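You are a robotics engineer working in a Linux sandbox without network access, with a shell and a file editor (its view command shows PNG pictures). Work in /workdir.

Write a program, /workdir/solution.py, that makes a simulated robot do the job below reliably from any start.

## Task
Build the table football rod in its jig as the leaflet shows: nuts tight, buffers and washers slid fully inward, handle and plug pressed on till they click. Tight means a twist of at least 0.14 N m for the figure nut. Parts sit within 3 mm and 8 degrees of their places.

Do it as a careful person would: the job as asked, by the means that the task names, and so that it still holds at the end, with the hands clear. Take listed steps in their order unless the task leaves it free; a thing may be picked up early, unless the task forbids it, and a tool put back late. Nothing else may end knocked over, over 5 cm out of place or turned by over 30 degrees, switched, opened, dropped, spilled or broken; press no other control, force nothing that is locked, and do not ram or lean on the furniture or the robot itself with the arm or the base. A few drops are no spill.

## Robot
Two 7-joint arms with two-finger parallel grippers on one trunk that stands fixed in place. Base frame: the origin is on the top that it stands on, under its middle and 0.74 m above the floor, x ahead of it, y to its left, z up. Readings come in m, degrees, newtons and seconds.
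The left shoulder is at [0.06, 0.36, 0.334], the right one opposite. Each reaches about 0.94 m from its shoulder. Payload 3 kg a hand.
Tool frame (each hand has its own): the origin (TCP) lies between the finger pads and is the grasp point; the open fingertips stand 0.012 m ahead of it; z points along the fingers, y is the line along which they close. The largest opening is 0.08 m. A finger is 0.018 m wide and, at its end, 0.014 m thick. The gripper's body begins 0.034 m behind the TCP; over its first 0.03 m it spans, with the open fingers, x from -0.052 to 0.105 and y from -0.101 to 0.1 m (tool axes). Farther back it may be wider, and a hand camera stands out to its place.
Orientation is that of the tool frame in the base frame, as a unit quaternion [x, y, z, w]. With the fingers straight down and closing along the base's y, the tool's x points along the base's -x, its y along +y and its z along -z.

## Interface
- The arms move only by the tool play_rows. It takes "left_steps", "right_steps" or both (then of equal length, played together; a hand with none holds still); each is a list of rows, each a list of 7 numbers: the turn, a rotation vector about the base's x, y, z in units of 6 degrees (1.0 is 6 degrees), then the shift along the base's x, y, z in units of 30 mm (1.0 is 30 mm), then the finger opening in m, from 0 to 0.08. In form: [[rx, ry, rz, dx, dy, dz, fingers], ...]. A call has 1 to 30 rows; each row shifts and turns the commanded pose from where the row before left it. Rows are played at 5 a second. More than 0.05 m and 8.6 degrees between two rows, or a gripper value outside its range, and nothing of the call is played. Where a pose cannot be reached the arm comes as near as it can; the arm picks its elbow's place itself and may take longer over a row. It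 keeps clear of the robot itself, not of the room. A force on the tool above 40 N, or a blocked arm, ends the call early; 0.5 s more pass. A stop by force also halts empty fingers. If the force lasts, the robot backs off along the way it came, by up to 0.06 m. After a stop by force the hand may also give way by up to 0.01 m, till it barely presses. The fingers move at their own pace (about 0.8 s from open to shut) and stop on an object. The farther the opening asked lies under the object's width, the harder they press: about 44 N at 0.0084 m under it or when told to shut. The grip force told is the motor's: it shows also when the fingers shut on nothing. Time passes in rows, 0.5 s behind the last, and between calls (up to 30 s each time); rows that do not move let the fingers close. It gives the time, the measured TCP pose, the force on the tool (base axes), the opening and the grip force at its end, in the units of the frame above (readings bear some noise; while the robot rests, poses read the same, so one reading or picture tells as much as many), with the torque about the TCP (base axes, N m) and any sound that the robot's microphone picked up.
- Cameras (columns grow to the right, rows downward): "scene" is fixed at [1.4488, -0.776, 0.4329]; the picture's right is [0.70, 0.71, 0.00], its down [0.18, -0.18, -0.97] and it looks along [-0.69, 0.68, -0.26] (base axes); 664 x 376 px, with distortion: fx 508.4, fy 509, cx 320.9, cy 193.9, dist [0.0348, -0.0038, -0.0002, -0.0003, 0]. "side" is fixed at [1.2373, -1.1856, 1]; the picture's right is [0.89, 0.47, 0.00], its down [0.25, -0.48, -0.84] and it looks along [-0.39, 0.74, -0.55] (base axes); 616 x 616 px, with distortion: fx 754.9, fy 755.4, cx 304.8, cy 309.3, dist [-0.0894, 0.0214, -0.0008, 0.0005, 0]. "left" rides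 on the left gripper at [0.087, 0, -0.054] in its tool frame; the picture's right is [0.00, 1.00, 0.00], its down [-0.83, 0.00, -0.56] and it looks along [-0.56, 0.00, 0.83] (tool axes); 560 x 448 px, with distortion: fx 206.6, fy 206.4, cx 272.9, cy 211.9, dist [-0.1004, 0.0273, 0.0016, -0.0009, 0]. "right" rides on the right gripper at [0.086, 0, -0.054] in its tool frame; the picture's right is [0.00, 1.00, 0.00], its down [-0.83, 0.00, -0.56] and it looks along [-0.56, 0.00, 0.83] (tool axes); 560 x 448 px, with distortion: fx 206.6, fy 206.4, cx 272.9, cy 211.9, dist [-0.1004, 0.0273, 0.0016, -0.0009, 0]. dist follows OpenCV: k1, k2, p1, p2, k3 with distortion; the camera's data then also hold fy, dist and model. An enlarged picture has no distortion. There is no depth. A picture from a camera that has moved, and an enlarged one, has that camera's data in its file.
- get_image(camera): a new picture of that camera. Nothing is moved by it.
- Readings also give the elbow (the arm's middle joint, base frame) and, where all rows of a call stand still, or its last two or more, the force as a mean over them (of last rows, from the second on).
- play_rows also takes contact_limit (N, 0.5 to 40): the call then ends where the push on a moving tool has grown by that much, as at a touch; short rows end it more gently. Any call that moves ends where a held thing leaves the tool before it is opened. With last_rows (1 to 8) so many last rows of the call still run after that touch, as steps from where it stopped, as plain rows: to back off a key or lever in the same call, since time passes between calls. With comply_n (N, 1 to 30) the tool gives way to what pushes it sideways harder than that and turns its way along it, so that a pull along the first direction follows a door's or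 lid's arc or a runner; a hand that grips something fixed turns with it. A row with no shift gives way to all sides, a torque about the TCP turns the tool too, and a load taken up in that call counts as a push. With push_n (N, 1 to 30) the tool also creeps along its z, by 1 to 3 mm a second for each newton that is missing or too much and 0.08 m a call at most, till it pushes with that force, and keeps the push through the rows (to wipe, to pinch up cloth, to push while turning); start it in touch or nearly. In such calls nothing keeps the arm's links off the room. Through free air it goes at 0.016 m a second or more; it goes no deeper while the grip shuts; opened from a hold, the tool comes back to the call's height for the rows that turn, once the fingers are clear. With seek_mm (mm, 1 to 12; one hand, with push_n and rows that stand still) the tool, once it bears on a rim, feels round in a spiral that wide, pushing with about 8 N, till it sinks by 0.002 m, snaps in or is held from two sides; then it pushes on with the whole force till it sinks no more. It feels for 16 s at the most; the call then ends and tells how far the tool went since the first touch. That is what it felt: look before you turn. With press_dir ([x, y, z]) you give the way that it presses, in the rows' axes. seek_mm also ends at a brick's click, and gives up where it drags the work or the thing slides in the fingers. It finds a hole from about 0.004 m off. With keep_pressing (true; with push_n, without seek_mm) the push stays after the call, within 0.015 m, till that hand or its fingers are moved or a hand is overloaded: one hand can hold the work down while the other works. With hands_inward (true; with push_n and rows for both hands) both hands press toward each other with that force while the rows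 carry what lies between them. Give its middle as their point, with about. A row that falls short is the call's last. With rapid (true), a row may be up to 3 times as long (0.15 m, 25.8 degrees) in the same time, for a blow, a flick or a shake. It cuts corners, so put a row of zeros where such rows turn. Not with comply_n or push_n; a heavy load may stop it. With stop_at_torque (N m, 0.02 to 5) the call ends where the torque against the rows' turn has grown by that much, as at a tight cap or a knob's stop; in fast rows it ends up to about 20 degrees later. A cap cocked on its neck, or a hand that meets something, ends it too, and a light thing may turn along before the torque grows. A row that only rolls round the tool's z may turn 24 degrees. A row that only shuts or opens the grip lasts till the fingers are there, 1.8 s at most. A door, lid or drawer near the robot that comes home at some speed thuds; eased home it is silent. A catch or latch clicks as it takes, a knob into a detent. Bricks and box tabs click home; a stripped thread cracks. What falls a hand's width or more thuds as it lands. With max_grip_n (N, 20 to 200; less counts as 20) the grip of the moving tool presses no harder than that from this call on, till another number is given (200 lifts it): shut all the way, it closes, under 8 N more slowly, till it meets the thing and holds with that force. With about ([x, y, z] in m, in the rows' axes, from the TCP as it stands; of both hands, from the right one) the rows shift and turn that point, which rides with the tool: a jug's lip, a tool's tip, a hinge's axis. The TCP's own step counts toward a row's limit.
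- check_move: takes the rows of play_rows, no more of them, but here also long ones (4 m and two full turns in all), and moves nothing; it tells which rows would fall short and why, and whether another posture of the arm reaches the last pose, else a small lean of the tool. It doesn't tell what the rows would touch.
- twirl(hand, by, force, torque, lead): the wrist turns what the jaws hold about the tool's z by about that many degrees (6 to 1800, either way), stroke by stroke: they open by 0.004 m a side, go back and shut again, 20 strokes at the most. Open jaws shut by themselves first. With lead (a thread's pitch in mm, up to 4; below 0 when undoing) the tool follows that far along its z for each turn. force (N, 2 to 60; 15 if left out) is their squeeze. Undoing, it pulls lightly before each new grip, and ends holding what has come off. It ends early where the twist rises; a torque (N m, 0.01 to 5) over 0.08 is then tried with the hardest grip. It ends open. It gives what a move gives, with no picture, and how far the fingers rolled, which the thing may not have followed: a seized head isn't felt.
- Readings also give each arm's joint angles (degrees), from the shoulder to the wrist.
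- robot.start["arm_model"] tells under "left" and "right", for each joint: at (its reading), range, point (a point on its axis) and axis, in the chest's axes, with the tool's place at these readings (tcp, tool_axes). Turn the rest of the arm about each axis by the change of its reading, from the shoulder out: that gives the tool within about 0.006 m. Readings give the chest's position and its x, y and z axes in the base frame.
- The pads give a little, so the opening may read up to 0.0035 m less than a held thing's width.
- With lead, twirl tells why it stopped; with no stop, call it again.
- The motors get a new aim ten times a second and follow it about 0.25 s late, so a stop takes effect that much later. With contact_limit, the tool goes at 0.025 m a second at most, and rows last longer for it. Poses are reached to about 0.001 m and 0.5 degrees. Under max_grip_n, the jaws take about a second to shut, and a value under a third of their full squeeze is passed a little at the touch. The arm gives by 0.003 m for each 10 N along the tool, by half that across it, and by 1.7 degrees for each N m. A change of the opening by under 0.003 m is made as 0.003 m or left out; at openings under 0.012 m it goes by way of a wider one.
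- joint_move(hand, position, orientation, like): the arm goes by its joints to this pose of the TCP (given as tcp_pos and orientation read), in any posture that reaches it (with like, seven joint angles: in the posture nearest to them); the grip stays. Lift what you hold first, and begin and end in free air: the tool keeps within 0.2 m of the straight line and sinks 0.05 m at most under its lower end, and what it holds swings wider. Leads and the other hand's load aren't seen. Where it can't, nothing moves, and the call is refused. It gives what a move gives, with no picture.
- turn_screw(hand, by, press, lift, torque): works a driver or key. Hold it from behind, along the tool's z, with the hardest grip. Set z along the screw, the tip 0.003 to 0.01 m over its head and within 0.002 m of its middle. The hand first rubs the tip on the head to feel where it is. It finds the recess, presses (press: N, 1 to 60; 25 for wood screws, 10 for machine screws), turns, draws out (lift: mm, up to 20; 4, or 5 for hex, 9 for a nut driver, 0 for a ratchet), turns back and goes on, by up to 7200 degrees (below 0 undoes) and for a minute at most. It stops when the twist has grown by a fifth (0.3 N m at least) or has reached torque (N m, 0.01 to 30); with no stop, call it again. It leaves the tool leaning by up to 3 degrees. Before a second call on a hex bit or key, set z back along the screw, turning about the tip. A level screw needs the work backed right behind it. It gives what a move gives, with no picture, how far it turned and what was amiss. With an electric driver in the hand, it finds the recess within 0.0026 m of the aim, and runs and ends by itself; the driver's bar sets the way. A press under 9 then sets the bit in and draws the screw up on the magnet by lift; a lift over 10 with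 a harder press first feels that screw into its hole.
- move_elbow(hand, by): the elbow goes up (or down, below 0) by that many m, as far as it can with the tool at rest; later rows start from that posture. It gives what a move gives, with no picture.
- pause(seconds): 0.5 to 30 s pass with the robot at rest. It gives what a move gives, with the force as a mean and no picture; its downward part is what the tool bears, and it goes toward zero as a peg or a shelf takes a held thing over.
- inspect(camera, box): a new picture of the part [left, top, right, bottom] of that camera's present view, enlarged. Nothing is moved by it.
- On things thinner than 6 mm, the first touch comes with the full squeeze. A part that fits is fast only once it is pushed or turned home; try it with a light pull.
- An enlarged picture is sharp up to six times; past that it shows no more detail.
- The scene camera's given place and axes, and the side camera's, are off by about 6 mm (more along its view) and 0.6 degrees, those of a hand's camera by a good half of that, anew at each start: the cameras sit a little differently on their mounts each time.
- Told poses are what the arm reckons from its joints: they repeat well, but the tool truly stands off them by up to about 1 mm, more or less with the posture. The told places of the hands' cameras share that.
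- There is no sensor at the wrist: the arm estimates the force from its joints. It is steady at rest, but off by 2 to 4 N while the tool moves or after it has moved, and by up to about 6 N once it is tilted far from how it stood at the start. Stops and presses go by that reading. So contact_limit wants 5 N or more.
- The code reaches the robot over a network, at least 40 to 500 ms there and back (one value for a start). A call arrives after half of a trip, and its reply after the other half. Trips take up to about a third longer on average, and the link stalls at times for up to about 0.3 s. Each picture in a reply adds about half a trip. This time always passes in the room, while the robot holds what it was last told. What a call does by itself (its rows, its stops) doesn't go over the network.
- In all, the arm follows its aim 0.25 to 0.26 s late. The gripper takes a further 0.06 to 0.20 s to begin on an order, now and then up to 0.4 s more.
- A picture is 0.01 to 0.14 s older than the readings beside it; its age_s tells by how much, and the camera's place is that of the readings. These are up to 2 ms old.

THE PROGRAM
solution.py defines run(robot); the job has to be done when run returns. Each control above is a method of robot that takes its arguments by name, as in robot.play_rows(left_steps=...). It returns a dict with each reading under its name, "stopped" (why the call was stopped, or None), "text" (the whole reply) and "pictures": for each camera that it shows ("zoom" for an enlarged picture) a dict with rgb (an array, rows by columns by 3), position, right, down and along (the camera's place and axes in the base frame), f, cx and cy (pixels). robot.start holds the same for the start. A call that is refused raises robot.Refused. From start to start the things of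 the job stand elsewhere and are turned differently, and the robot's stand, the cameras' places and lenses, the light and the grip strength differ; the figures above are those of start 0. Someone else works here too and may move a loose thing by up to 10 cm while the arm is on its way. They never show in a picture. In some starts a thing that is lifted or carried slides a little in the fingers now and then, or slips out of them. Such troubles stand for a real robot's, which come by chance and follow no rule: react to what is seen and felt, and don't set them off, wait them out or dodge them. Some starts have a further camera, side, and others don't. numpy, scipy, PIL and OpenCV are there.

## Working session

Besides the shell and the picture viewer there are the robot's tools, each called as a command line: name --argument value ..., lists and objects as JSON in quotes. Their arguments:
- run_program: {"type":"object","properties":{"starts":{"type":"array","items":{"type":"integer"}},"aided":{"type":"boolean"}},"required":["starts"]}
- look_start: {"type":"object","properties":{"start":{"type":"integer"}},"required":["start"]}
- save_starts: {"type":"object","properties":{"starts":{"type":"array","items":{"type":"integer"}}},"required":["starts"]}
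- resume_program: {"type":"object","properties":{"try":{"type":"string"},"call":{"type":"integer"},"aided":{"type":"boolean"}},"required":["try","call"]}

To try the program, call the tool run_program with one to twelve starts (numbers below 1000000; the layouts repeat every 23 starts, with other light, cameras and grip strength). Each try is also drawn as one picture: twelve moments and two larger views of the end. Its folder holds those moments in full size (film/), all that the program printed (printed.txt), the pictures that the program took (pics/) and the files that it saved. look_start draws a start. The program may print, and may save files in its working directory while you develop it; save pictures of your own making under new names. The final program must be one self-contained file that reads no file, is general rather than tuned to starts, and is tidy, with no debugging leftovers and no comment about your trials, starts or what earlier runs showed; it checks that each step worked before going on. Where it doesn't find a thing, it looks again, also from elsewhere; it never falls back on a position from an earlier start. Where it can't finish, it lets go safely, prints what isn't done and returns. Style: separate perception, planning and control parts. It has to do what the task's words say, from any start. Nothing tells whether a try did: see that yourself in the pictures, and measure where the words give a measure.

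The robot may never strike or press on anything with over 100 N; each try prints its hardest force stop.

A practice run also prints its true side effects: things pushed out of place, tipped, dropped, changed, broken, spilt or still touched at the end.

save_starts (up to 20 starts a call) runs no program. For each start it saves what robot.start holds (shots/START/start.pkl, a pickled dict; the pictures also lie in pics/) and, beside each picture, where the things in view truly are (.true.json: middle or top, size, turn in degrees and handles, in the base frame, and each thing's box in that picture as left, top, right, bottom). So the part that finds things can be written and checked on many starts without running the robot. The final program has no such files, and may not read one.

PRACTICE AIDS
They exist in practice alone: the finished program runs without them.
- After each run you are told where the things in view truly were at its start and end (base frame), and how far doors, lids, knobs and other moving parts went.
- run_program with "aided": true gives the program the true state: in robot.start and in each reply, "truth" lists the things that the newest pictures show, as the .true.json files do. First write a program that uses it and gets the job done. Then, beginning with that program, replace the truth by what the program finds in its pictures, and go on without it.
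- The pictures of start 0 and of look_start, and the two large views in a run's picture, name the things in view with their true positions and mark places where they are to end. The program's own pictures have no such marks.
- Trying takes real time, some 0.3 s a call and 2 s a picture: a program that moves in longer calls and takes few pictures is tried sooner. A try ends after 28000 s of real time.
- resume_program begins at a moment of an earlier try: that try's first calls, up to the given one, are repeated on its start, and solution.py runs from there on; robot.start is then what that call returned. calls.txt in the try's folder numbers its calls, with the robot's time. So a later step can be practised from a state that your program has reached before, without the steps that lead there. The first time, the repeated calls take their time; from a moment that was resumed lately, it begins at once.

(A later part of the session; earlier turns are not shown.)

```bash
cd /workdir && wc -l src/*.py && cat src/e_task.py
```

```text
   322 src/a_model.py
   498 src/b_perception.py
   388 src/c_planning.py
   254 src/d_control.py
   692 src/e_task.py
   160 src/z_debug.py
  2314 total


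# ============================================================================
# Task
# ============================================================================

# How far a part may be from where it is expected: along and about the base's x, y and z.
IN_JIG = (1.5 * MM, 1.5 * MM, 0.3 * MM, 0.1, 0.1, 1.0)
IN_SPACE = (1.5 * MM, 2 * MM, 1.5 * MM, 0.3, 0.1, 0.5)
UNSEATED = (2 * MM, 2 * MM, 2 * MM, 2.0, 2.0, 2.0)
ON_ROD = (0.7 * MM, 6 * MM, 0.3 * MM, 1.0, 0.1, 1.0)
ON_STUD = (0.5 * MM, 0.5 * MM, 4 * MM, 0.5, 0.5, 1.0)

# Spots from which the bench is surveyed: ahead of and to the left of the jig's middle.
SURVEY_SPOTS = ((0.035, 0.255), (0.035, -0.185), (0.035, 0.05), (0.11, 0.38), (0.11, -0.3), (-0.05, 0.2), (-0.05, -0.2))
TOUCH = 6.0
# The rod has some end play, so only a part that has gone this far is surely on it.
SURELY_ON = 14 * MM
NUT_TORQUES = (0.21, 0.16)


class Worker:
    """Looking and handling, with two arms at one bench."""

    def __init__(self, robot):
        readings = dict(robot.start)
        self.robot = robot
        self.right, self.left = self.arms = [Arm(robot, name, readings) for name in ("right", "left")]
        self.bench = None
        self.setbacks = (Trouble, robot.Refused, cv2.error, ValueError, LookupError)

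    def arm_at(self, *poses):
        return self.left if sum(pose[1, 3] for pose in poses) > 0 else self.right

    def park(self, arm):
        rest = tool_down((0.45, 0.52 * arm.side, 0.28))
        if length(origin(arm.aim) - origin(rest)) > 0.02:
            arm.travel(rest, 0.16)

    def use(self, arm):
        """Gets the other arm out of this arm's way."""
        self.park(self.left if arm is self.right else self.right)
        return arm

    # ---- looking ----

    def close_up(self, arm, kind, pose, margin):
        points = apply(pose, kind.points)
        return arm.close_up(np.vstack([points + offset for offset in margin * np.vstack([np.eye(3), -np.eye(3)])]))

    def measure(self, arm, kind, guess, spread, search=5 * MM, covers=(), views=()):
        """The pose of a part that is expected near the guess, from a close-up and any earlier views."""
        if arm.load and arm.load.kind is not ROD:
            covers = [*covers, Part(arm.load.kind, arm.pose @ arm.load.pose)]
        views = [*views, self.close_up(arm, kind, guess, search).behind(covers)]
        pose, share = fit_pose(views, [*kind.shape, *kind.stand], guess, spread, search)
        if share < 0.45:
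            raise Trouble(f"the {kind.name} is not where it was expected")
        return pose

    def confirm(self, arm, part):
        """Renews a loose part's pose from over it, and in doubt from two sides; returns whether it lies as expected."""
        bench, kind, expected = self.bench, part.kind, part.pose
        view = self.close_up(arm, kind, expected, 8 * MM).behind(bench.neighbours(part) + bench.rods)
        part.pose, share = fit_lying([view], kind, expected, 8 * MM)
        if share > (0.45 if part.studied else 0.75):
            if kind is NUT:
                part.pose = right_way_round(view, kind, part.pose)
            return np.abs(apply(part.pose, kind.points) - apply(expected, kind.points)).max() < 3 * MM
        self.study(part, expected)
        return False

    def study(self, part, expected):
        """Renews a loose part from two sides."""
        self.bench.loose.remove(part)
        seen = self.look_closer(Part(part.kind, expected))
        if seen is None:
            raise Trouble(f"the {part.kind.name} is not where it was expected")
        self.bench.loose.append(seen)

    def look_down(self, arm, yaw, target):
        height = self.bench.clear_height
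        self.use(arm).travel(camera_over(arm, yaw, target, height), height, CARRY if arm.load else TRAVEL)

    def locate(self, arm, kind, guess):
        """The pose of a fitted part from two views, which also tell its height."""
        self.look_down(arm, -90 * arm.side, origin(guess) + (40 * MM, 0, 0))
        first = self.close_up(arm, kind, guess, 6 * MM)
        self.look_down(arm, -90 * arm.side, origin(guess) - (40 * MM, 0, 0))
        return self.measure(arm, kind, guess, IN_SPACE, views=[first])

    def look_at_load(self, arm):
        """Renews the held part's pose in the tool frame; returns its pose in the base frame."""
        load = arm.load
        if not arm.holds(load.grip):
            raise Trouble(f"the {load.kind.name} has slipped out of the fingers")
        held = held_pose(self.close_up(arm, load.kind, arm.pose @ load.pose, 10 * MM), load.kind, load.pose)
        if held is None:
            raise Trouble(f"the {load.kind.name} does not show in the fingers as it should")
        load.pose = held
        return arm.pose @ held

    def calibrate_on_jig(self, arm):
        """Finds the outer nest on the arm's side, and by it how the arm's camera sits; returns the nest's place."""
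        for x, y in ((0.49, 0.17), (0.55, 0.05), (0.45, 0.32)):
            self.use(arm).travel(survey_pose(arm, x, y * arm.side), 0.16)
            seen = Chart(arm.picture(), 0.01).sightings([NEST], 0.7)
            if len(seen) >= 2:
                nest, views = max(seen, key=lambda part: arm.side * part.pose[1, 3]).pose, []
                for pose in calibration_poses(arm, nest):
                    arm.move(pose)
                    views.append(arm.close_up(apply(nest, box((-38, 38), (-32, 32), (-22, 14)))))
                mount, nest, share = calibrate(views, nest)
                if share > 0.4:
                    arm.mount = mount
                    return origin(nest)
        raise Trouble("the jig was not found")

    def find_jig(self):
        right, left = (self.calibrate_on_jig(arm) for arm in self.arms)
        if abs(length(left - right) - 2 * NEST_PITCH) > 4 * MM:
            raise Trouble("the nests do not stand as the jig's do")
        self.bench = Bench(levelled(through(right, left)))

    def chart(self, view, parts, cue=None):
        """The chart of a view, without the jig, what is fitted in it and these parts.

        Red and brass are telling colours: in search of one of them, only what has that colour is left out.
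        """
        bench = self.bench
        parts = [part for part in bench.nests + bench.fitted + parts
                 if cue not in ("red", "brass") or part.kind.cue == cue]
        return Chart(view, bench.mat, [points for part in parts for points in part.outlines], bench.plate.outlines[0])

    def survey(self, ahead, aside):
        """Looks down on a strip of the bench and renews what is known of it; returns the view."""
        bench = self.bench
        x, y, _ = origin(bench.jig) + (ahead, aside, 0)
        arm = self.use(self.arm_at(shift(x, y)))
        arm.opening = WIDE_OPEN
        arm.travel(survey_pose(arm, x, y), bench.clear_height)
        view = arm.picture()

        def shown(parts, least):
            for seen in parts:
                if abs(seen.pose[1, 3] - y) < 0.26:
                    close_up = self.close_up(arm, seen.kind, seen.pose, 14 * MM)
                    part = recognised(close_up, seen, bench.level_under(seen), least)
                    if part:
                        yield part

        bench.loose = [part for part in bench.loose if abs(part.pose[1, 3] - y) >= 0.26] + [*shown(bench.loose, 0.7)]
        if bench.lacks(ROD):
            bench.loose += itertools.islice(shown(self.chart(view, []).sightings([ROD]), 0.55), 1)
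        for part in shown(self.chart(view, bench.loose).sightings([FRONT, HANDLE, PLUG, NUT, BUFFER, WASHER]), 0.55):
            bench.add_found(part)
        bench.note_ground(self.chart(view, bench.all_of(ROD)), y)
        return view

    def look_closer(self, seen):
        """The part, however it lies, that shows from two sides near a sighting; or None."""
        bench, arm, views = self.bench, self.use(self.arm_at(seen.pose)), []
        for yaw in (0, -90 * arm.side):
            arm.travel(viewpoint(arm.mount, seen.middle, yaw, 25, 0.2), bench.clear_height)
            views.append(self.close_up(arm, seen.kind, seen.pose, 38 * MM).behind(bench.rods))
        return found_astray(views, seen, bench.mat, bench.known)

    def clues(self, kind, views):
        """Where a missing part may be: at faint sightings in the views, and under where it left the hand."""
        for view in views:
            yield from self.chart(view, self.bench.loose, kind.cue).sightings([kind], 0.25)[:2]
        if kind in self.bench.fallen:
            yield Part(kind, at_height(self.bench.fallen[kind], self.bench.mat + 25 * MM))

    def survey_bench(self):
        """Surveys both halves of the bench and, while a part is missing, looks closer and from more spots."""
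        bench, views = self.bench, [self.survey(*SURVEY_SPOTS[0])]
        for spot in SURVEY_SPOTS[1:]:
            views.append(self.survey(*spot))
            for kind in [kind for kind in COUNTS if kind is not ROD]:
                clues = self.clues(kind, views)
                while bench.lacks(kind) and (seen := next(clues, None)):
                    bench.add_found(self.look_closer(seen))
            if not any(map(bench.lacks, COUNTS)):
                return
            views = []

    def loose_parts(self, kind):
        if not self.bench.all_of(kind):
            raise Trouble(f"no {kind.name} was found")
        return self.bench.all_of(kind)

    # ---- handling ----

    def hover(self, tool):
        """The pose over a tool pose at the bench from which the hand looks before it goes down."""
        return at_height(tool, max(self.bench.mat + 55 * MM, tool[2, 3] + 35 * MM))

    def take(self, arm, part, grip, tool, opening, out):
        """Grips a loose part and lifts it off; returns False instead where it lies otherwise than was planned for."""
        bench, kind, expected = self.bench, part.kind, part.pose
        arm.opening = opening
        try:
            self.use(arm).travel(self.hover(tool), bench.clear_height)
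            if not self.confirm(arm, part):
                return False
            tool = part.pose @ inverse(expected) @ tool
            self.grasp(arm, kind, grip, tool)
        except Trouble:
            arm.tried.append(tool)
            raise
        bench.loose.remove(part)
        pose = spun_toward(kind, part.pose, -tool[:3, 2])
        arm.load, arm.heard = Load(kind, inverse(tool) @ pose, grip, moved(pose, out)), ""
        free = moved(tool, out)
        arm.move(raised(tool, MM), raised(free, MM), raised(free, 15 * MM), pace=3 * MM, settle=0)
        return True

    def grasp(self, arm, kind, grip, tool):
        arm.move(raised(self.hover(tool), -7 * MM), pace=NEAR, settle=0)
        stopped, short = arm.feel(tool, 3 * MM, TOUCH + 2), arm.pose[2, 3] - tool[2, 3]
        if stopped and short > 2 * MM:
            raise Trouble(f"the fingers met something on the way to the {kind.name}")
        if short > 0.8 * MM:
            arm.move(raised(tool, short + 0.3 * MM), pace=CREEP, settle=0)
        arm.close_on(grip)
        if not arm.holds(grip):
            raise Trouble(f"the fingers missed the {kind.name}")

    def fetch(self, kind, seat, arm=None, keyed=True):
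        """Takes a loose part of that kind for the seat; returns the arm that holds it."""
        bench, grips, later = self.bench, fitting_grips(kind), seat if keyed else None
        for _ in range(14):
            parts = in_turn(bench, self.loose_parts(kind), arm.side if arm else -1)
            parts = parts[:1] if arm or bench.lies_on_something(parts[0]) else parts
            for part in parts:
                hand = arm or self.arm_at(part.pose, seat)
                way = way_to_take(bench, hand, part, grips, later)
                if way:
                    break
            if way:
                if self.take(hand, part, *way):
                    return hand
            elif not parts[0].studied:
                self.study(parts[0], parts[0].pose)
            elif not (self.set_aside(parts + bench.neighbours(parts[0])) or self.drag_out(parts[0])):
                break
        raise Trouble(f"no {kind.name} can be gripped")

    def set_aside(self, parts):
        """Sets out to lay one of the parts where the hand can take it for fitting; returns whether there is a way."""
        for part in parts:
            arm = self.arm_at(part.pose)
            way = way_to_take(self.bench, arm, part, shifting_grips(part.kind))
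            if way:
                if self.take(arm, part, *way):
                    arm.tried.append(way[1])
                    self.lay_down(arm, free_place(self.bench, arm))
                return True
        return False

    def drag_out(self, part):
        """Draws a part that cannot be gripped into more room, with a fingertip; returns whether there is a way."""
        bench, arm = self.bench, self.arm_at(part.pose)
        way = way_to_drag(bench, arm, part)
        if way:
            tool, by = way
            arm.opening = WIDE_OPEN
            arm.tried.append(tool)
            self.use(arm).travel(self.hover(tool), bench.clear_height)
            arm.feel(raised(tool, -4 * MM), 2 * MM, TOUCH)
            if arm.pose[2, 3] < tool[2, 3] + 2 * MM:
                arm.move(raised(arm.aim, -1.5 * MM), pace=CREEP, settle=0)
                arm.feel(moved(arm.aim, by), 2 * MM, 3 * TOUCH)
            arm.move(self.hover(arm.aim), pace=NEAR)
            self.study(part, moved(part.pose, by / 2))
        return bool(way)

    def lay_down(self, arm, place):
        """Lays the held part at that place or, without one, back where it was taken."""
        bench, load = self.bench, arm.load
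        place = load.taken if place is None else place
        tool = release_pose(load, place)
        arm.travel(self.hover(tool), bench.clear_height + max(0, tool[2, 3] - bench.mat - 15 * MM), CARRY)
        with contextlib.suppress(Trouble):
            self.look_at_load(arm)
        tool = release_pose(load, place)
        arm.move(raised(tool, 20 * MM), pace=NEAR, settle=0)
        arm.feel(tool, 2 * MM, TOUCH)
        arm.let_go(max(load.grip.width, arm.gap))
        arm.move(drawn_back(arm.aim), self.hover(drawn_back(arm.aim)), pace=NEAR)
        bench.loose.append(Part(load.kind, place))
        self.confirm(arm, bench.loose[-1])

    def tool_for(self, arm, pose):
        """The tool pose that gives the held part this pose."""
        tool = pose @ inverse(arm.load.pose)
        if lean(tool) > 20 + length(arm.load.grip.slant):
            raise Trouble(f"the {arm.load.kind.name} has swung too far in the fingers")
        return tool

    def insert(self, arm, entry, way, depth, step):
        """Leads the held part along the way through the entry pose and that much deeper.

        Where it meets something it tries again beside, step by step. Returns the offset that worked.
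< truncated lines 313-409 >
...ndle on", partial(self.press_home, HANDLE)),
                  ("plug", self.put_plug_in), ("pressing the plug in", partial(self.press_home, PLUG))]
        return steps + [(f"checking the {name} rings", partial(self.slide_in, WASHER, side)) for side, name in sides]

    def attempt(self, name, step, tries=6):
        """Does a step; after a setback it is done anew, unless its part has been put on already."""
        before = self.progress
        for setbacks in range(tries):
            try:
                if setbacks:
                    self.recover()
                if self.progress <= before:
                    step()
                return True
            except self.setbacks as trouble:
                print(f"{name}: {trouble}")
        return False

    @property
    def progress(self):
        return len(self.bench.fitted) if self.bench else 0

    def do(self):
        steps = self.steps()
        while steps and self.attempt(*steps[0]):
            steps.pop(0)
        for leave_off in (self.put_down, self.lift_hands, *(partial(self.park, arm) for arm in self.arms)):
            with contextlib.suppress(*self.setbacks):
                leave_off()
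        print("Not done: " + ", ".join(name for name, _ in steps) if steps else "The rod is built.")

    # ---- figures and rod ----

    def make_way(self):
        """Moves aside the fronts that could not be gripped any more once the rod and the figures lie in the jig."""
        bench = self.bench
        for _ in range(15):
            relief = bench.relief_with_figures(bench.all_of(FRONT, BACK))
            hindered = [part for part in bench.all_of(FRONT) if not any(ways_in(
                relief, self.arm_at(part.pose), fitting_grips(FRONT), part.pose, bench.seat(1)))]
            if not self.set_aside(hindered):
                return

    def check_seated(self, arm, shape):
        """Checks the figure half that was put in last. If it does not sit, it counts as a loose part again."""
        part, seen = self.bench.fitted.pop(), None
        with contextlib.suppress(Trouble):
            seen = Part(part.kind, self.measure(arm, shape, part.pose, UNSEATED))
        if not part.is_seated_as(seen):
            seen = self.look_closer(part)
        if not part.is_seated_as(seen):
            self.bench.add_found(seen)
            raise Trouble(f"the {part.kind.name} does not sit in its place")
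        self.bench.fitted.append(part)

    def fit_back(self, k):
        bench = self.bench
        if k == 2:
            self.make_way()
        arm = self.fetch(BACK, bench.seat(k))
        self.look_down(arm, tool_yaw(bench.seat(k) @ inverse(arm.load.pose)), origin(bench.seat(k)))
        seat = self.measure(arm, NEST, bench.nests[k].pose, IN_JIG) @ SEAT_IN_NEST
        self.insert(arm, raised(seat, 7 * MM), DOWN, 7.5 * MM, 1.2 * MM)
        self.leave(arm, BACK, seat)
        self.check_seated(arm, BACK)

    def fit_front(self, k):
        bench = self.bench
        arm = self.fetch(FRONT, bench.seat(k))
        self.look_down(arm, tool_yaw(bench.seat(k) @ inverse(arm.load.pose)), origin(bench.seat(k)))
        seat = self.measure(arm, BACK, bench.seat(k), IN_JIG, covers=[Part(ROD_PIECE, bench.seat(k))])
        self.insert(arm, raised(seat, STUD_TIP), DOWN, 7 * MM, 0.8 * MM)
        arm.feel(self.tool_for(arm, raised(seat, -0.5 * MM)), 2 * MM, TOUCH)
        self.leave(arm, FRONT, seat)
        self.check_seated(arm, FIGURE)

    def see_hole(self, arm, guess):
        mouth = cross_hole(arm.close_up(apply(guess, box((-14, 14), (-14, 14), (6, 7)))), guess)
        if mouth is None:
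            raise Trouble("a hole of the rod does not show")
        return mouth

    def take_rod(self):
        """Grips the rod with both hands, each so that its camera looks down on an outer hole."""
        bench, grip = self.bench, GRIPS[ROD]
        part = self.loose_parts(ROD)[0]
        rod = levelled(part.pose @ inverse(BAND_FROM_MIDDLE_HOLE))

        def tools(height):
            return {arm: [tool_down(apply(rod, (0, arm.side * (NEST_PITCH + 76 * MM), 3 * MM + height)),
                                    heading(rod) + 90 * arm.side)] for arm in self.arms}

        for arm, (tool,) in tools(40 * MM).items():
            arm.opening = 30 * MM
            arm.travel(at_height(tool, 0.16), 0.16)
        move(tools(40 * MM))
        mouths = [self.see_hole(arm, rod @ shift(y=arm.side * NEST_PITCH)) for arm in self.arms]
        if abs(length(mouths[1] - mouths[0]) - 2 * NEST_PITCH) > 3 * MM:
            raise Trouble("the rod's holes do not show where they belong")
        rod = at_height(through(*mouths), rod[2, 3])
        move(tools(25 * MM), NEAR, settle=0)
        if play(rows_along(tools(0), 3 * MM, 2), contact_limit=TOUCH + 2):
            raise Trouble("the fingers met something on the way to the rod")
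        for arm in self.arms:
            arm.opening = grip.width - grip.squeeze
        play({arm: arm.still_rows(3) for arm in self.arms})
        if not all(arm.holds(grip) for arm in self.arms):
            raise Trouble("the fingers missed the rod")
        bench.loose.remove(part)
        for arm in self.arms:
            arm.load = Load(ROD, inverse(arm.pose) @ rod, grip, rod)
        move(tools(20 * MM), NEAR, settle=0)

    def look_at_rod(self):
        """Renews the held rod's pose from the places of the two holes; returns it."""
        if not all(arm.holds(arm.load.grip) for arm in self.arms):
            raise Trouble("the rod has slipped out of the fingers")
        known = self.right.pose @ self.right.load.pose
        rod = through(*(apply(arm.pose, (0, 0, 3 * MM)) for arm in self.arms))
        offset = apply(inverse(rod), origin(known))[1]
        rod = rod @ shift(y=offset) @ turn(y=rotation_vector(inverse(rod) @ known)[1])
        holes = [rod @ shift(y=arm.side * NEST_PITCH) for arm in self.arms]
        misses = [apply(inverse(hole), self.see_hole(arm, hole)) for arm, hole in zip(self.arms, holes)]
        aside = np.mean(misses, axis=0)[0]
        roll = rotation_vector(inverse(through(*map(origin, holes))) @ rod)[1]
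        roll += np.degrees(np.arctan(aside / (6.8 * MM)))
        rod = through(*(apply(hole, (x - aside, y, 0)) for hole, (x, y, _) in zip(holes, misses))) @ turn(y=roll)
        for arm in self.arms:
            arm.load.pose = inverse(arm.pose) @ rod
        return rod

    def fit_rod(self):
        bench = self.bench

        def holding(rod):
            return {arm: [rod @ inverse(arm.load.pose)] for arm in self.arms}

        self.make_way()
        self.take_rod()
        seat, hover = bench.seat(1), STUD_TIP + 12 * MM
        move(holding(at_height(self.right.load.taken, seat[2, 3] + hover + 6 * MM)), 2 * NEAR, settle=0)
        move(holding(raised(seat, hover + 6 * MM)), 2 * NEAR)
        for aside in search_pattern(DOWN, 0.7 * MM):
            for _ in range(4):
                rod = self.look_at_rod()
                seat = through(*(origin(self.measure(arm, BACK, bench.seat(1 + arm.side), IN_JIG, covers=[
                    Part(ROD_PIECE, rod @ shift(y=arm.side * NEST_PITCH))])) for arm in self.arms))
                miss = difference(rod, moved(raised(seat, hover), aside))
                if length(miss[:2]) < 0.5 * MM and abs(miss[2]) < 2 * MM and abs(miss[4]) < 2 and abs(miss[5]) < 0.15:
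                    break
                move(holding(moved(raised(seat, hover), aside)), NEAR)
            if not play(rows_along(holding(moved(raised(seat, 20 * MM), aside)), CREEP, 2), contact_limit=TOUCH + 1):
                play(rows_along(holding(raised(seat, -0.5 * MM)), 2 * MM, 2), contact_limit=TOUCH + 1)
                if all((arm.pose @ arm.load.pose)[2, 3] < seat[2, 3] + 2.5 * MM for arm in self.arms):
                    self.let_rod_go()
                    bench.fitted.append(Part(ROD, seat @ BAND_FROM_MIDDLE_HOLE))
                    return
            move(holding(moved(raised(seat, hover), aside)), 2 * MM)
        raise Trouble("the rod does not go over the studs")

    # ---- nuts ----

    def put_nut_on(self, k):
        bench = self.bench
        arm = self.fetch(NUT, bench.seat(k), keyed=False)
        yaw = -90 * arm.side
        self.look_down(arm, yaw, origin(bench.seat(k)))
        seat = self.measure(arm, FIGURE, bench.seat(k), IN_JIG)
        entry = shift(*origin(seat)) @ shift(z=STUD_TIP) @ turn(z=heading(arm.pose @ arm.load.pose))
        self.insert(arm, entry, DOWN, 4.7 * MM, 0.8 * MM)
        bench.fitted.append(Part(NUT, raised(seat, HALF_THICKNESS)))
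        arm.let_go(arm.load.grip.width)

    def tighten(self, k):
        """Turns the nut down till it sits on the figure and the twist has reached the torque twice in a row."""
        bench, grip = self.bench, GRIPS[NUT]
        seat = shift(*origin(bench.seat(k))) @ shift(z=HALF_THICKNESS)
        arm = self.use(min(self.arms, key=lambda arm: length(origin(arm.aim) - origin(seat))))
        nut, tight, slips = raised(seat, 4 * MM), 0, 0
        if length(origin(arm.aim) - origin(nut)) > 25 * MM:
            arm.opening = grip.width + 12 * MM
            arm.travel(tool_down(origin(nut) + (0, 0, 25 * MM), -90 * arm.side), bench.clear_height)
        for _ in range(10):
            nut = self.measure(arm, NUT, nut, ON_STUD)
            left = nut[2, 3] - seat[2, 3]
            if tight >= 2 and left < (0.3 + 0.35 * tight) * MM:
                arm.move(raised(arm.aim, 30 * MM), pace=2 * NEAR)
                return
            arm.move(tool_down(origin(nut) + (0, 0, 15.5 * MM), tool_yaw(arm.aim)), pace=2 * MM)
            reached = arm.twirl(360 * max(left, 0) / THREAD_PITCH + 240, NUT_TORQUES[0 if slips < 2 else 1])
            tight, slips = tight + 1 if reached else 0, slips + (not reached and left < 0.4 * MM)
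        raise Trouble("the nut does not get tight")

    # ---- what goes on the rod's ends ----

    def rod_end(self, arm):
        """The pose of the rod's end on the arm's side, with y outward."""
        bench, side = self.bench, arm.side
        figure = origin(self.locate(arm, FIGURE, bench.seat(1 + side)))
        end = bench.outward(side, ROD_ENDS[side])
        if side < 0:
            return moved(end, figure - origin(bench.seat(0)))
        band = origin(self.locate(arm, ROD, bench.seat(1) @ BAND_FROM_MIDDLE_HOLE))
        return moved(through(figure, band), (figure - band) / 2) @ shift(y=ROD_ENDS[side] - NEST_PITCH)

    def put_ring_on(self, kind, side):
        arm, seat = self.arm_at(shift(y=side)), self.bench.ring_seat(kind, side)
        end = self.rod_end(arm)
        self.fetch(kind, end, arm, keyed=False)
        if arm.load.pose[0, 1] < 0:
            arm.load.pose, arm.load.taken = (pose @ turn(z=180) for pose in (arm.load.pose, arm.load.taken))
        self.insert(arm, end @ shift(y=HALF_LENGTHS[kind]), -end[:3, 1], SURELY_ON, 1.2 * MM)
        overhang = -apply(inverse(arm.load.pose), FINGER_POINTS)[:, 1].min() - HALF_LENGTHS[kind]
        stand_off = max(0, overhang + 1.3 * MM)
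        goal = end @ shift(y=apply(inverse(end), origin(seat))[1] + stand_off)
        arm.feel(self.tool_for(arm, goal), NEAR, TOUCH + 2)
        self.leave(arm, kind, arm.pose @ arm.load.pose)

    def find_ring(self, arm, ring, seat):
        """Renews the pose of a ring on the rod. It is sought where it was left, then from its seat to the rod's end."""
        left, end = (apply(inverse(seat), origin(pose))[1]
                     for pose in (ring.pose, self.bench.outward(arm.side, ROD_ENDS[arm.side])))
        for short in (left, *np.arange(0, end, 6 * MM)):
            guess = seat @ shift(y=short, z=-0.6 * MM)
            self.look_down(arm, -90 * arm.side, origin(guess))
            with contextlib.suppress(Trouble):
                ring.pose = self.measure(arm, ring.kind, guess, ON_ROD, 8 * MM, [Part(ROD_PIECE, guess)])
                return
        self.bench.fitted.remove(ring)
        self.bench.fallen[ring.kind] = ring.pose
        raise Trouble(f"the {ring.kind.name} does not show on the rod")

    def slide_in(self, kind, side):
        """Pushes a ring inward, with the fingers astride the rod, till it is seen at its seat."""
        arm, seat = self.arm_at(shift(y=side)), self.bench.ring_seat(kind, side)
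        if not self.bench.ring_on(kind, side):
            self.put_ring_on(kind, side)
        ring = self.bench.ring_on(kind, side)
        for pushes in range(4):
            self.find_ring(arm, ring, seat)
            across, short, _ = apply(inverse(seat), origin(ring.pose))
            if short < (1.1 + 0.3 * pushes) * MM:
                return
            self.get_behind(arm, seat @ shift(across, short + HALF_LENGTHS[kind]), 18 * MM)
            arm.feel(moved(arm.aim, -(short + 5 * MM) * seat[:3, 1]), 2 * MM, TOUCH)
            arm.move(moved(arm.aim, 4 * MM * seat[:3, 1]), pace=2 * MM, settle=0)
            arm.move(raised(arm.aim, 30 * MM), pace=NEAR, settle=0)
            ring.pose = seat
        raise Trouble(f"the {kind.name} does not slide fully in")

    def put_handle_on(self):
        arm = self.left
        end = self.rod_end(arm)
        entry, way = end @ shift(y=HALF_LENGTHS[HANDLE]), -end[:3, 1]
        self.fetch(HANDLE, entry, arm)
        self.insert(arm, entry, way, SURELY_ON, 1.2 * MM)
        arm.feel(self.tool_for(arm, moved(entry, (HANDLE_BORE - 2 * MM) * way)), 2 * MM, TOUCH + 2)
        self.press_in_grip(arm, way)

    def put_plug_in(self):
        arm = self.left
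        handle = next(part for part in self.bench.fitted if part.kind is HANDLE)
        handle.pose = self.locate(arm, HANDLE, handle.pose)
        entry, way = handle.pose @ shift(y=HALF_LENGTHS[HANDLE] + SPIGOT), -handle.pose[:3, 1]
        self.fetch(PLUG, entry, arm)
        self.insert(arm, entry, way, 6 * MM, 1.2 * MM)
        self.press_in_grip(arm, way)

    def press_in_grip(self, arm, way):
        """Presses the held part home, as hard as a grip can be trusted to, and lets go of it."""
        arm.press(way, 16 * MM, 16)
        pose = arm.pose @ arm.load.pose
        self.leave(arm, arm.load.kind, self.bench.outward(1, apply(inverse(self.bench.seat(1)), origin(pose))[1]))

    def press_home(self, kind):
        """Unless the part has clicked in the grip, pushes on its end with the shut fingers till it does."""
        arm = self.left
        part = next(part for part in self.bench.fitted if part.kind is kind)
        if not arm.clicked:
            part.pose = self.locate(arm, kind, part.pose)
            self.get_behind(arm, part.pose @ shift(y=kind.points[:, 1].max()), 0.0)
            arm.feel(moved(arm.aim, -4 * MM * part.pose[:3, 1]), CREEP, TOUCH)
            clicked = arm.press(-part.pose[:3, 1], 26 * MM, 32)
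            arm.move(moved(arm.aim, 6 * MM * part.pose[:3, 1]), pace=2 * MM)
            arm.move(raised(arm.aim, 35 * MM), pace=2 * NEAR)
            if not clicked:
                raise Trouble(f"the {kind.name} has not clicked")


def run(robot):
    Job(robot).do()
```

View /workdir/runs/063_start1003/film.png

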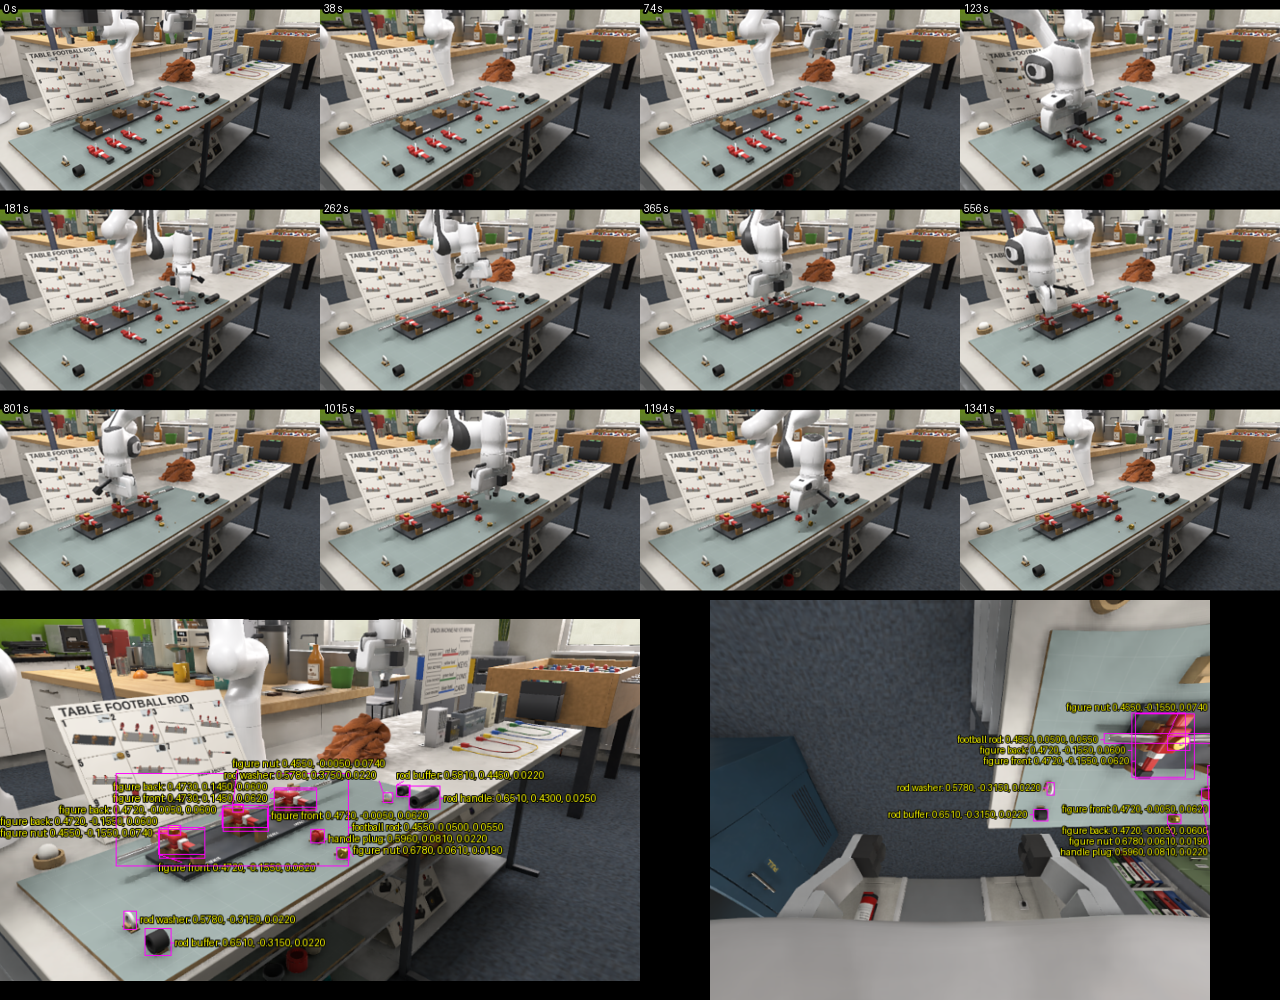

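```bash
cd /workdir && sed -n 305,415p src/e_task.py
```

```text
        Where it meets something it tries again beside, step by step. Returns the offset that worked.
        """
        start = self.tool_for(arm, moved(entry, -6 * MM * way))
        arm.travel(at_height(start, self.bench.clear_height), self.bench.clear_height, CARRY)
        if arm.feel(start, NEAR, 2.5 * TOUCH):
            raise Trouble(f"something lies in the way of the {arm.load.kind.name}")
        for aside in search_pattern(way, step):
            self.look_at_load(arm)
            start = self.tool_for(arm, moved(entry, aside - 4 * MM * way))
            arm.move(start, pace=NEAR)
            arm.feel(moved(start, (depth + 4 * MM) * way), CREEP, TOUCH)
            with contextlib.suppress(Trouble):
                if (origin(self.look_at_load(arm)) - origin(entry)) @ way > depth - 2 * MM:
                    return aside
            arm.move(moved(start, -2 * MM * way), pace=2 * MM)
        raise Trouble(f"the {arm.load.kind.name} does not go on")

    def leave(self, arm, kind, pose):
        """Lets go of a part that has been put on, and rises off it."""
        self.bench.fitted.append(Part(kind, pose))
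        arm.let_go(arm.load.grip.width)
        arm.move(raised(arm.aim, 35 * MM), pace=2 * NEAR)

    def get_behind(self, arm, face, opening):
        """Puts the fingers on the rod's axis just outside of that face, ready to push it."""
        arm.opening = opening + (14 * MM if opening else 0)
        tool = tool_down(apply(face, (0, FINGER_EDGE + 5 * MM, 3 * MM)), heading(face) - 90)
        self.use(arm).travel(raised(tool, 28 * MM), self.bench.clear_height)
        if arm.feel(tool, 3 * MM, TOUCH + 2):
            raise Trouble("the fingers met something beside the rod")
        arm.set_fingers(opening)

    def put_down(self):
        """Lays back what is still held and lifts the hands clear."""
        if all(arm.load for arm in self.arms):
            for arm in self.arms:
                self.catch_rod(arm)
            self.lay_rod_back()
        for arm in self.arms:
            with contextlib.suppress(Trouble):
                if arm.load and arm.holds(arm.load.grip):
                    self.lay_down(arm, None if tilt(arm.load.taken) < 5 else free_place(self.bench, arm))
        self.lift_hands()

    def recover(self):
        self.put_down()
        if self.bench:
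            self.survey_bench()

    def catch_rod(self, arm):
        """If the rod has dropped out of this hand, gropes for it downward till it lies well between the pads."""
        grip, lowest = arm.load.grip, self.bench.mat + 14 * MM
        catches, touched = 2 if arm.holds(grip) else 0, False
        while catches < 2 and not touched and arm.aim[2, 3] > lowest + MM:
            arm.set_fingers(44 * MM)
            touched = arm.feel(at_height(arm.aim, max(arm.aim[2, 3] - 7 * MM, lowest)), 3 * MM, TOUCH + 2)
            arm.close_on(grip)
            catches += arm.holds(grip)

    def lay_rod_back(self):
        height = max(arm.aim[2, 3] for arm in self.arms) + 35 * MM
        tools = {arm: arm.load.taken @ inverse(arm.load.pose) for arm in self.arms}
        move({arm: [at_height(arm.aim, height), at_height(tool, height), raised(tool, 20 * MM)]
              for arm, tool in tools.items()}, 2 * NEAR)
        play(rows_along({arm: [tool] for arm, tool in tools.items()}, 2 * MM, 2), contact_limit=TOUCH)
        self.let_rod_go()

    def let_rod_go(self):
        for arm in self.arms:
            arm.load, arm.opening = None, 30 * MM
        play({arm: arm.still_rows(3) for arm in self.arms})
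        move({arm: [raised(arm.aim, 45 * MM)] for arm in self.arms}, 2 * NEAR)

    def lift_hands(self):
        for arm in self.arms:
            if arm.load:
                self.bench.fallen[arm.load.kind], arm.load = arm.pose @ arm.load.pose, None
            if arm.aim[2, 3] < 0.12:
                arm.let_go(arm.gap)
                arm.rise(0.12, 2 * NEAR)


class Job(Worker):
    """The leaflet's steps."""

    def steps(self):
        sides = ((-1, "right"), (1, "left"))
        steps = [("finding the jig", self.find_jig), ("finding the parts", self.survey_bench)]
        steps += [(f"figure back {k + 1}", partial(self.fit_back, k)) for k in range(3)]
        steps += [("rod", self.fit_rod)]
        steps += [(f"figure front {k + 1}", partial(self.fit_front, k)) for k in range(3)]
        for k in range(3):
            steps += [(f"nut {k + 1}", partial(self.put_nut_on, k)),
                      (f"tightening nut {k + 1}", partial(self.tighten, k))]
        for kind, (side, name) in itertools.product((BUFFER, WASHER), sides):
            steps += [(f"{name} {kind.name}", partial(self.put_ring_on, kind, side)),
                      (f"sliding the {name} {kind.name} in", partial(self.slide_in, kind, side))]
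        steps += [("handle", self.put_handle_on), ("pressing the handle on", partial(self.press_home, HANDLE)),
                  ("plug", self.put_plug_in), ("pressing the plug in", partial(self.press_home, PLUG))]
        return steps + [(f"checking the {name} rings", partial(self.slide_in, WASHER, side)) for side, name in sides]

    def attempt(self, name, step, tries=6):
        """Does a step; after a setback it is done anew, unless its part has been put on already."""
        before = self.progress
        for setbacks in range(tries):
            try:
                if setbacks:
                    self.recover()
                if self.progress <= before:
                    step()
                return True
```

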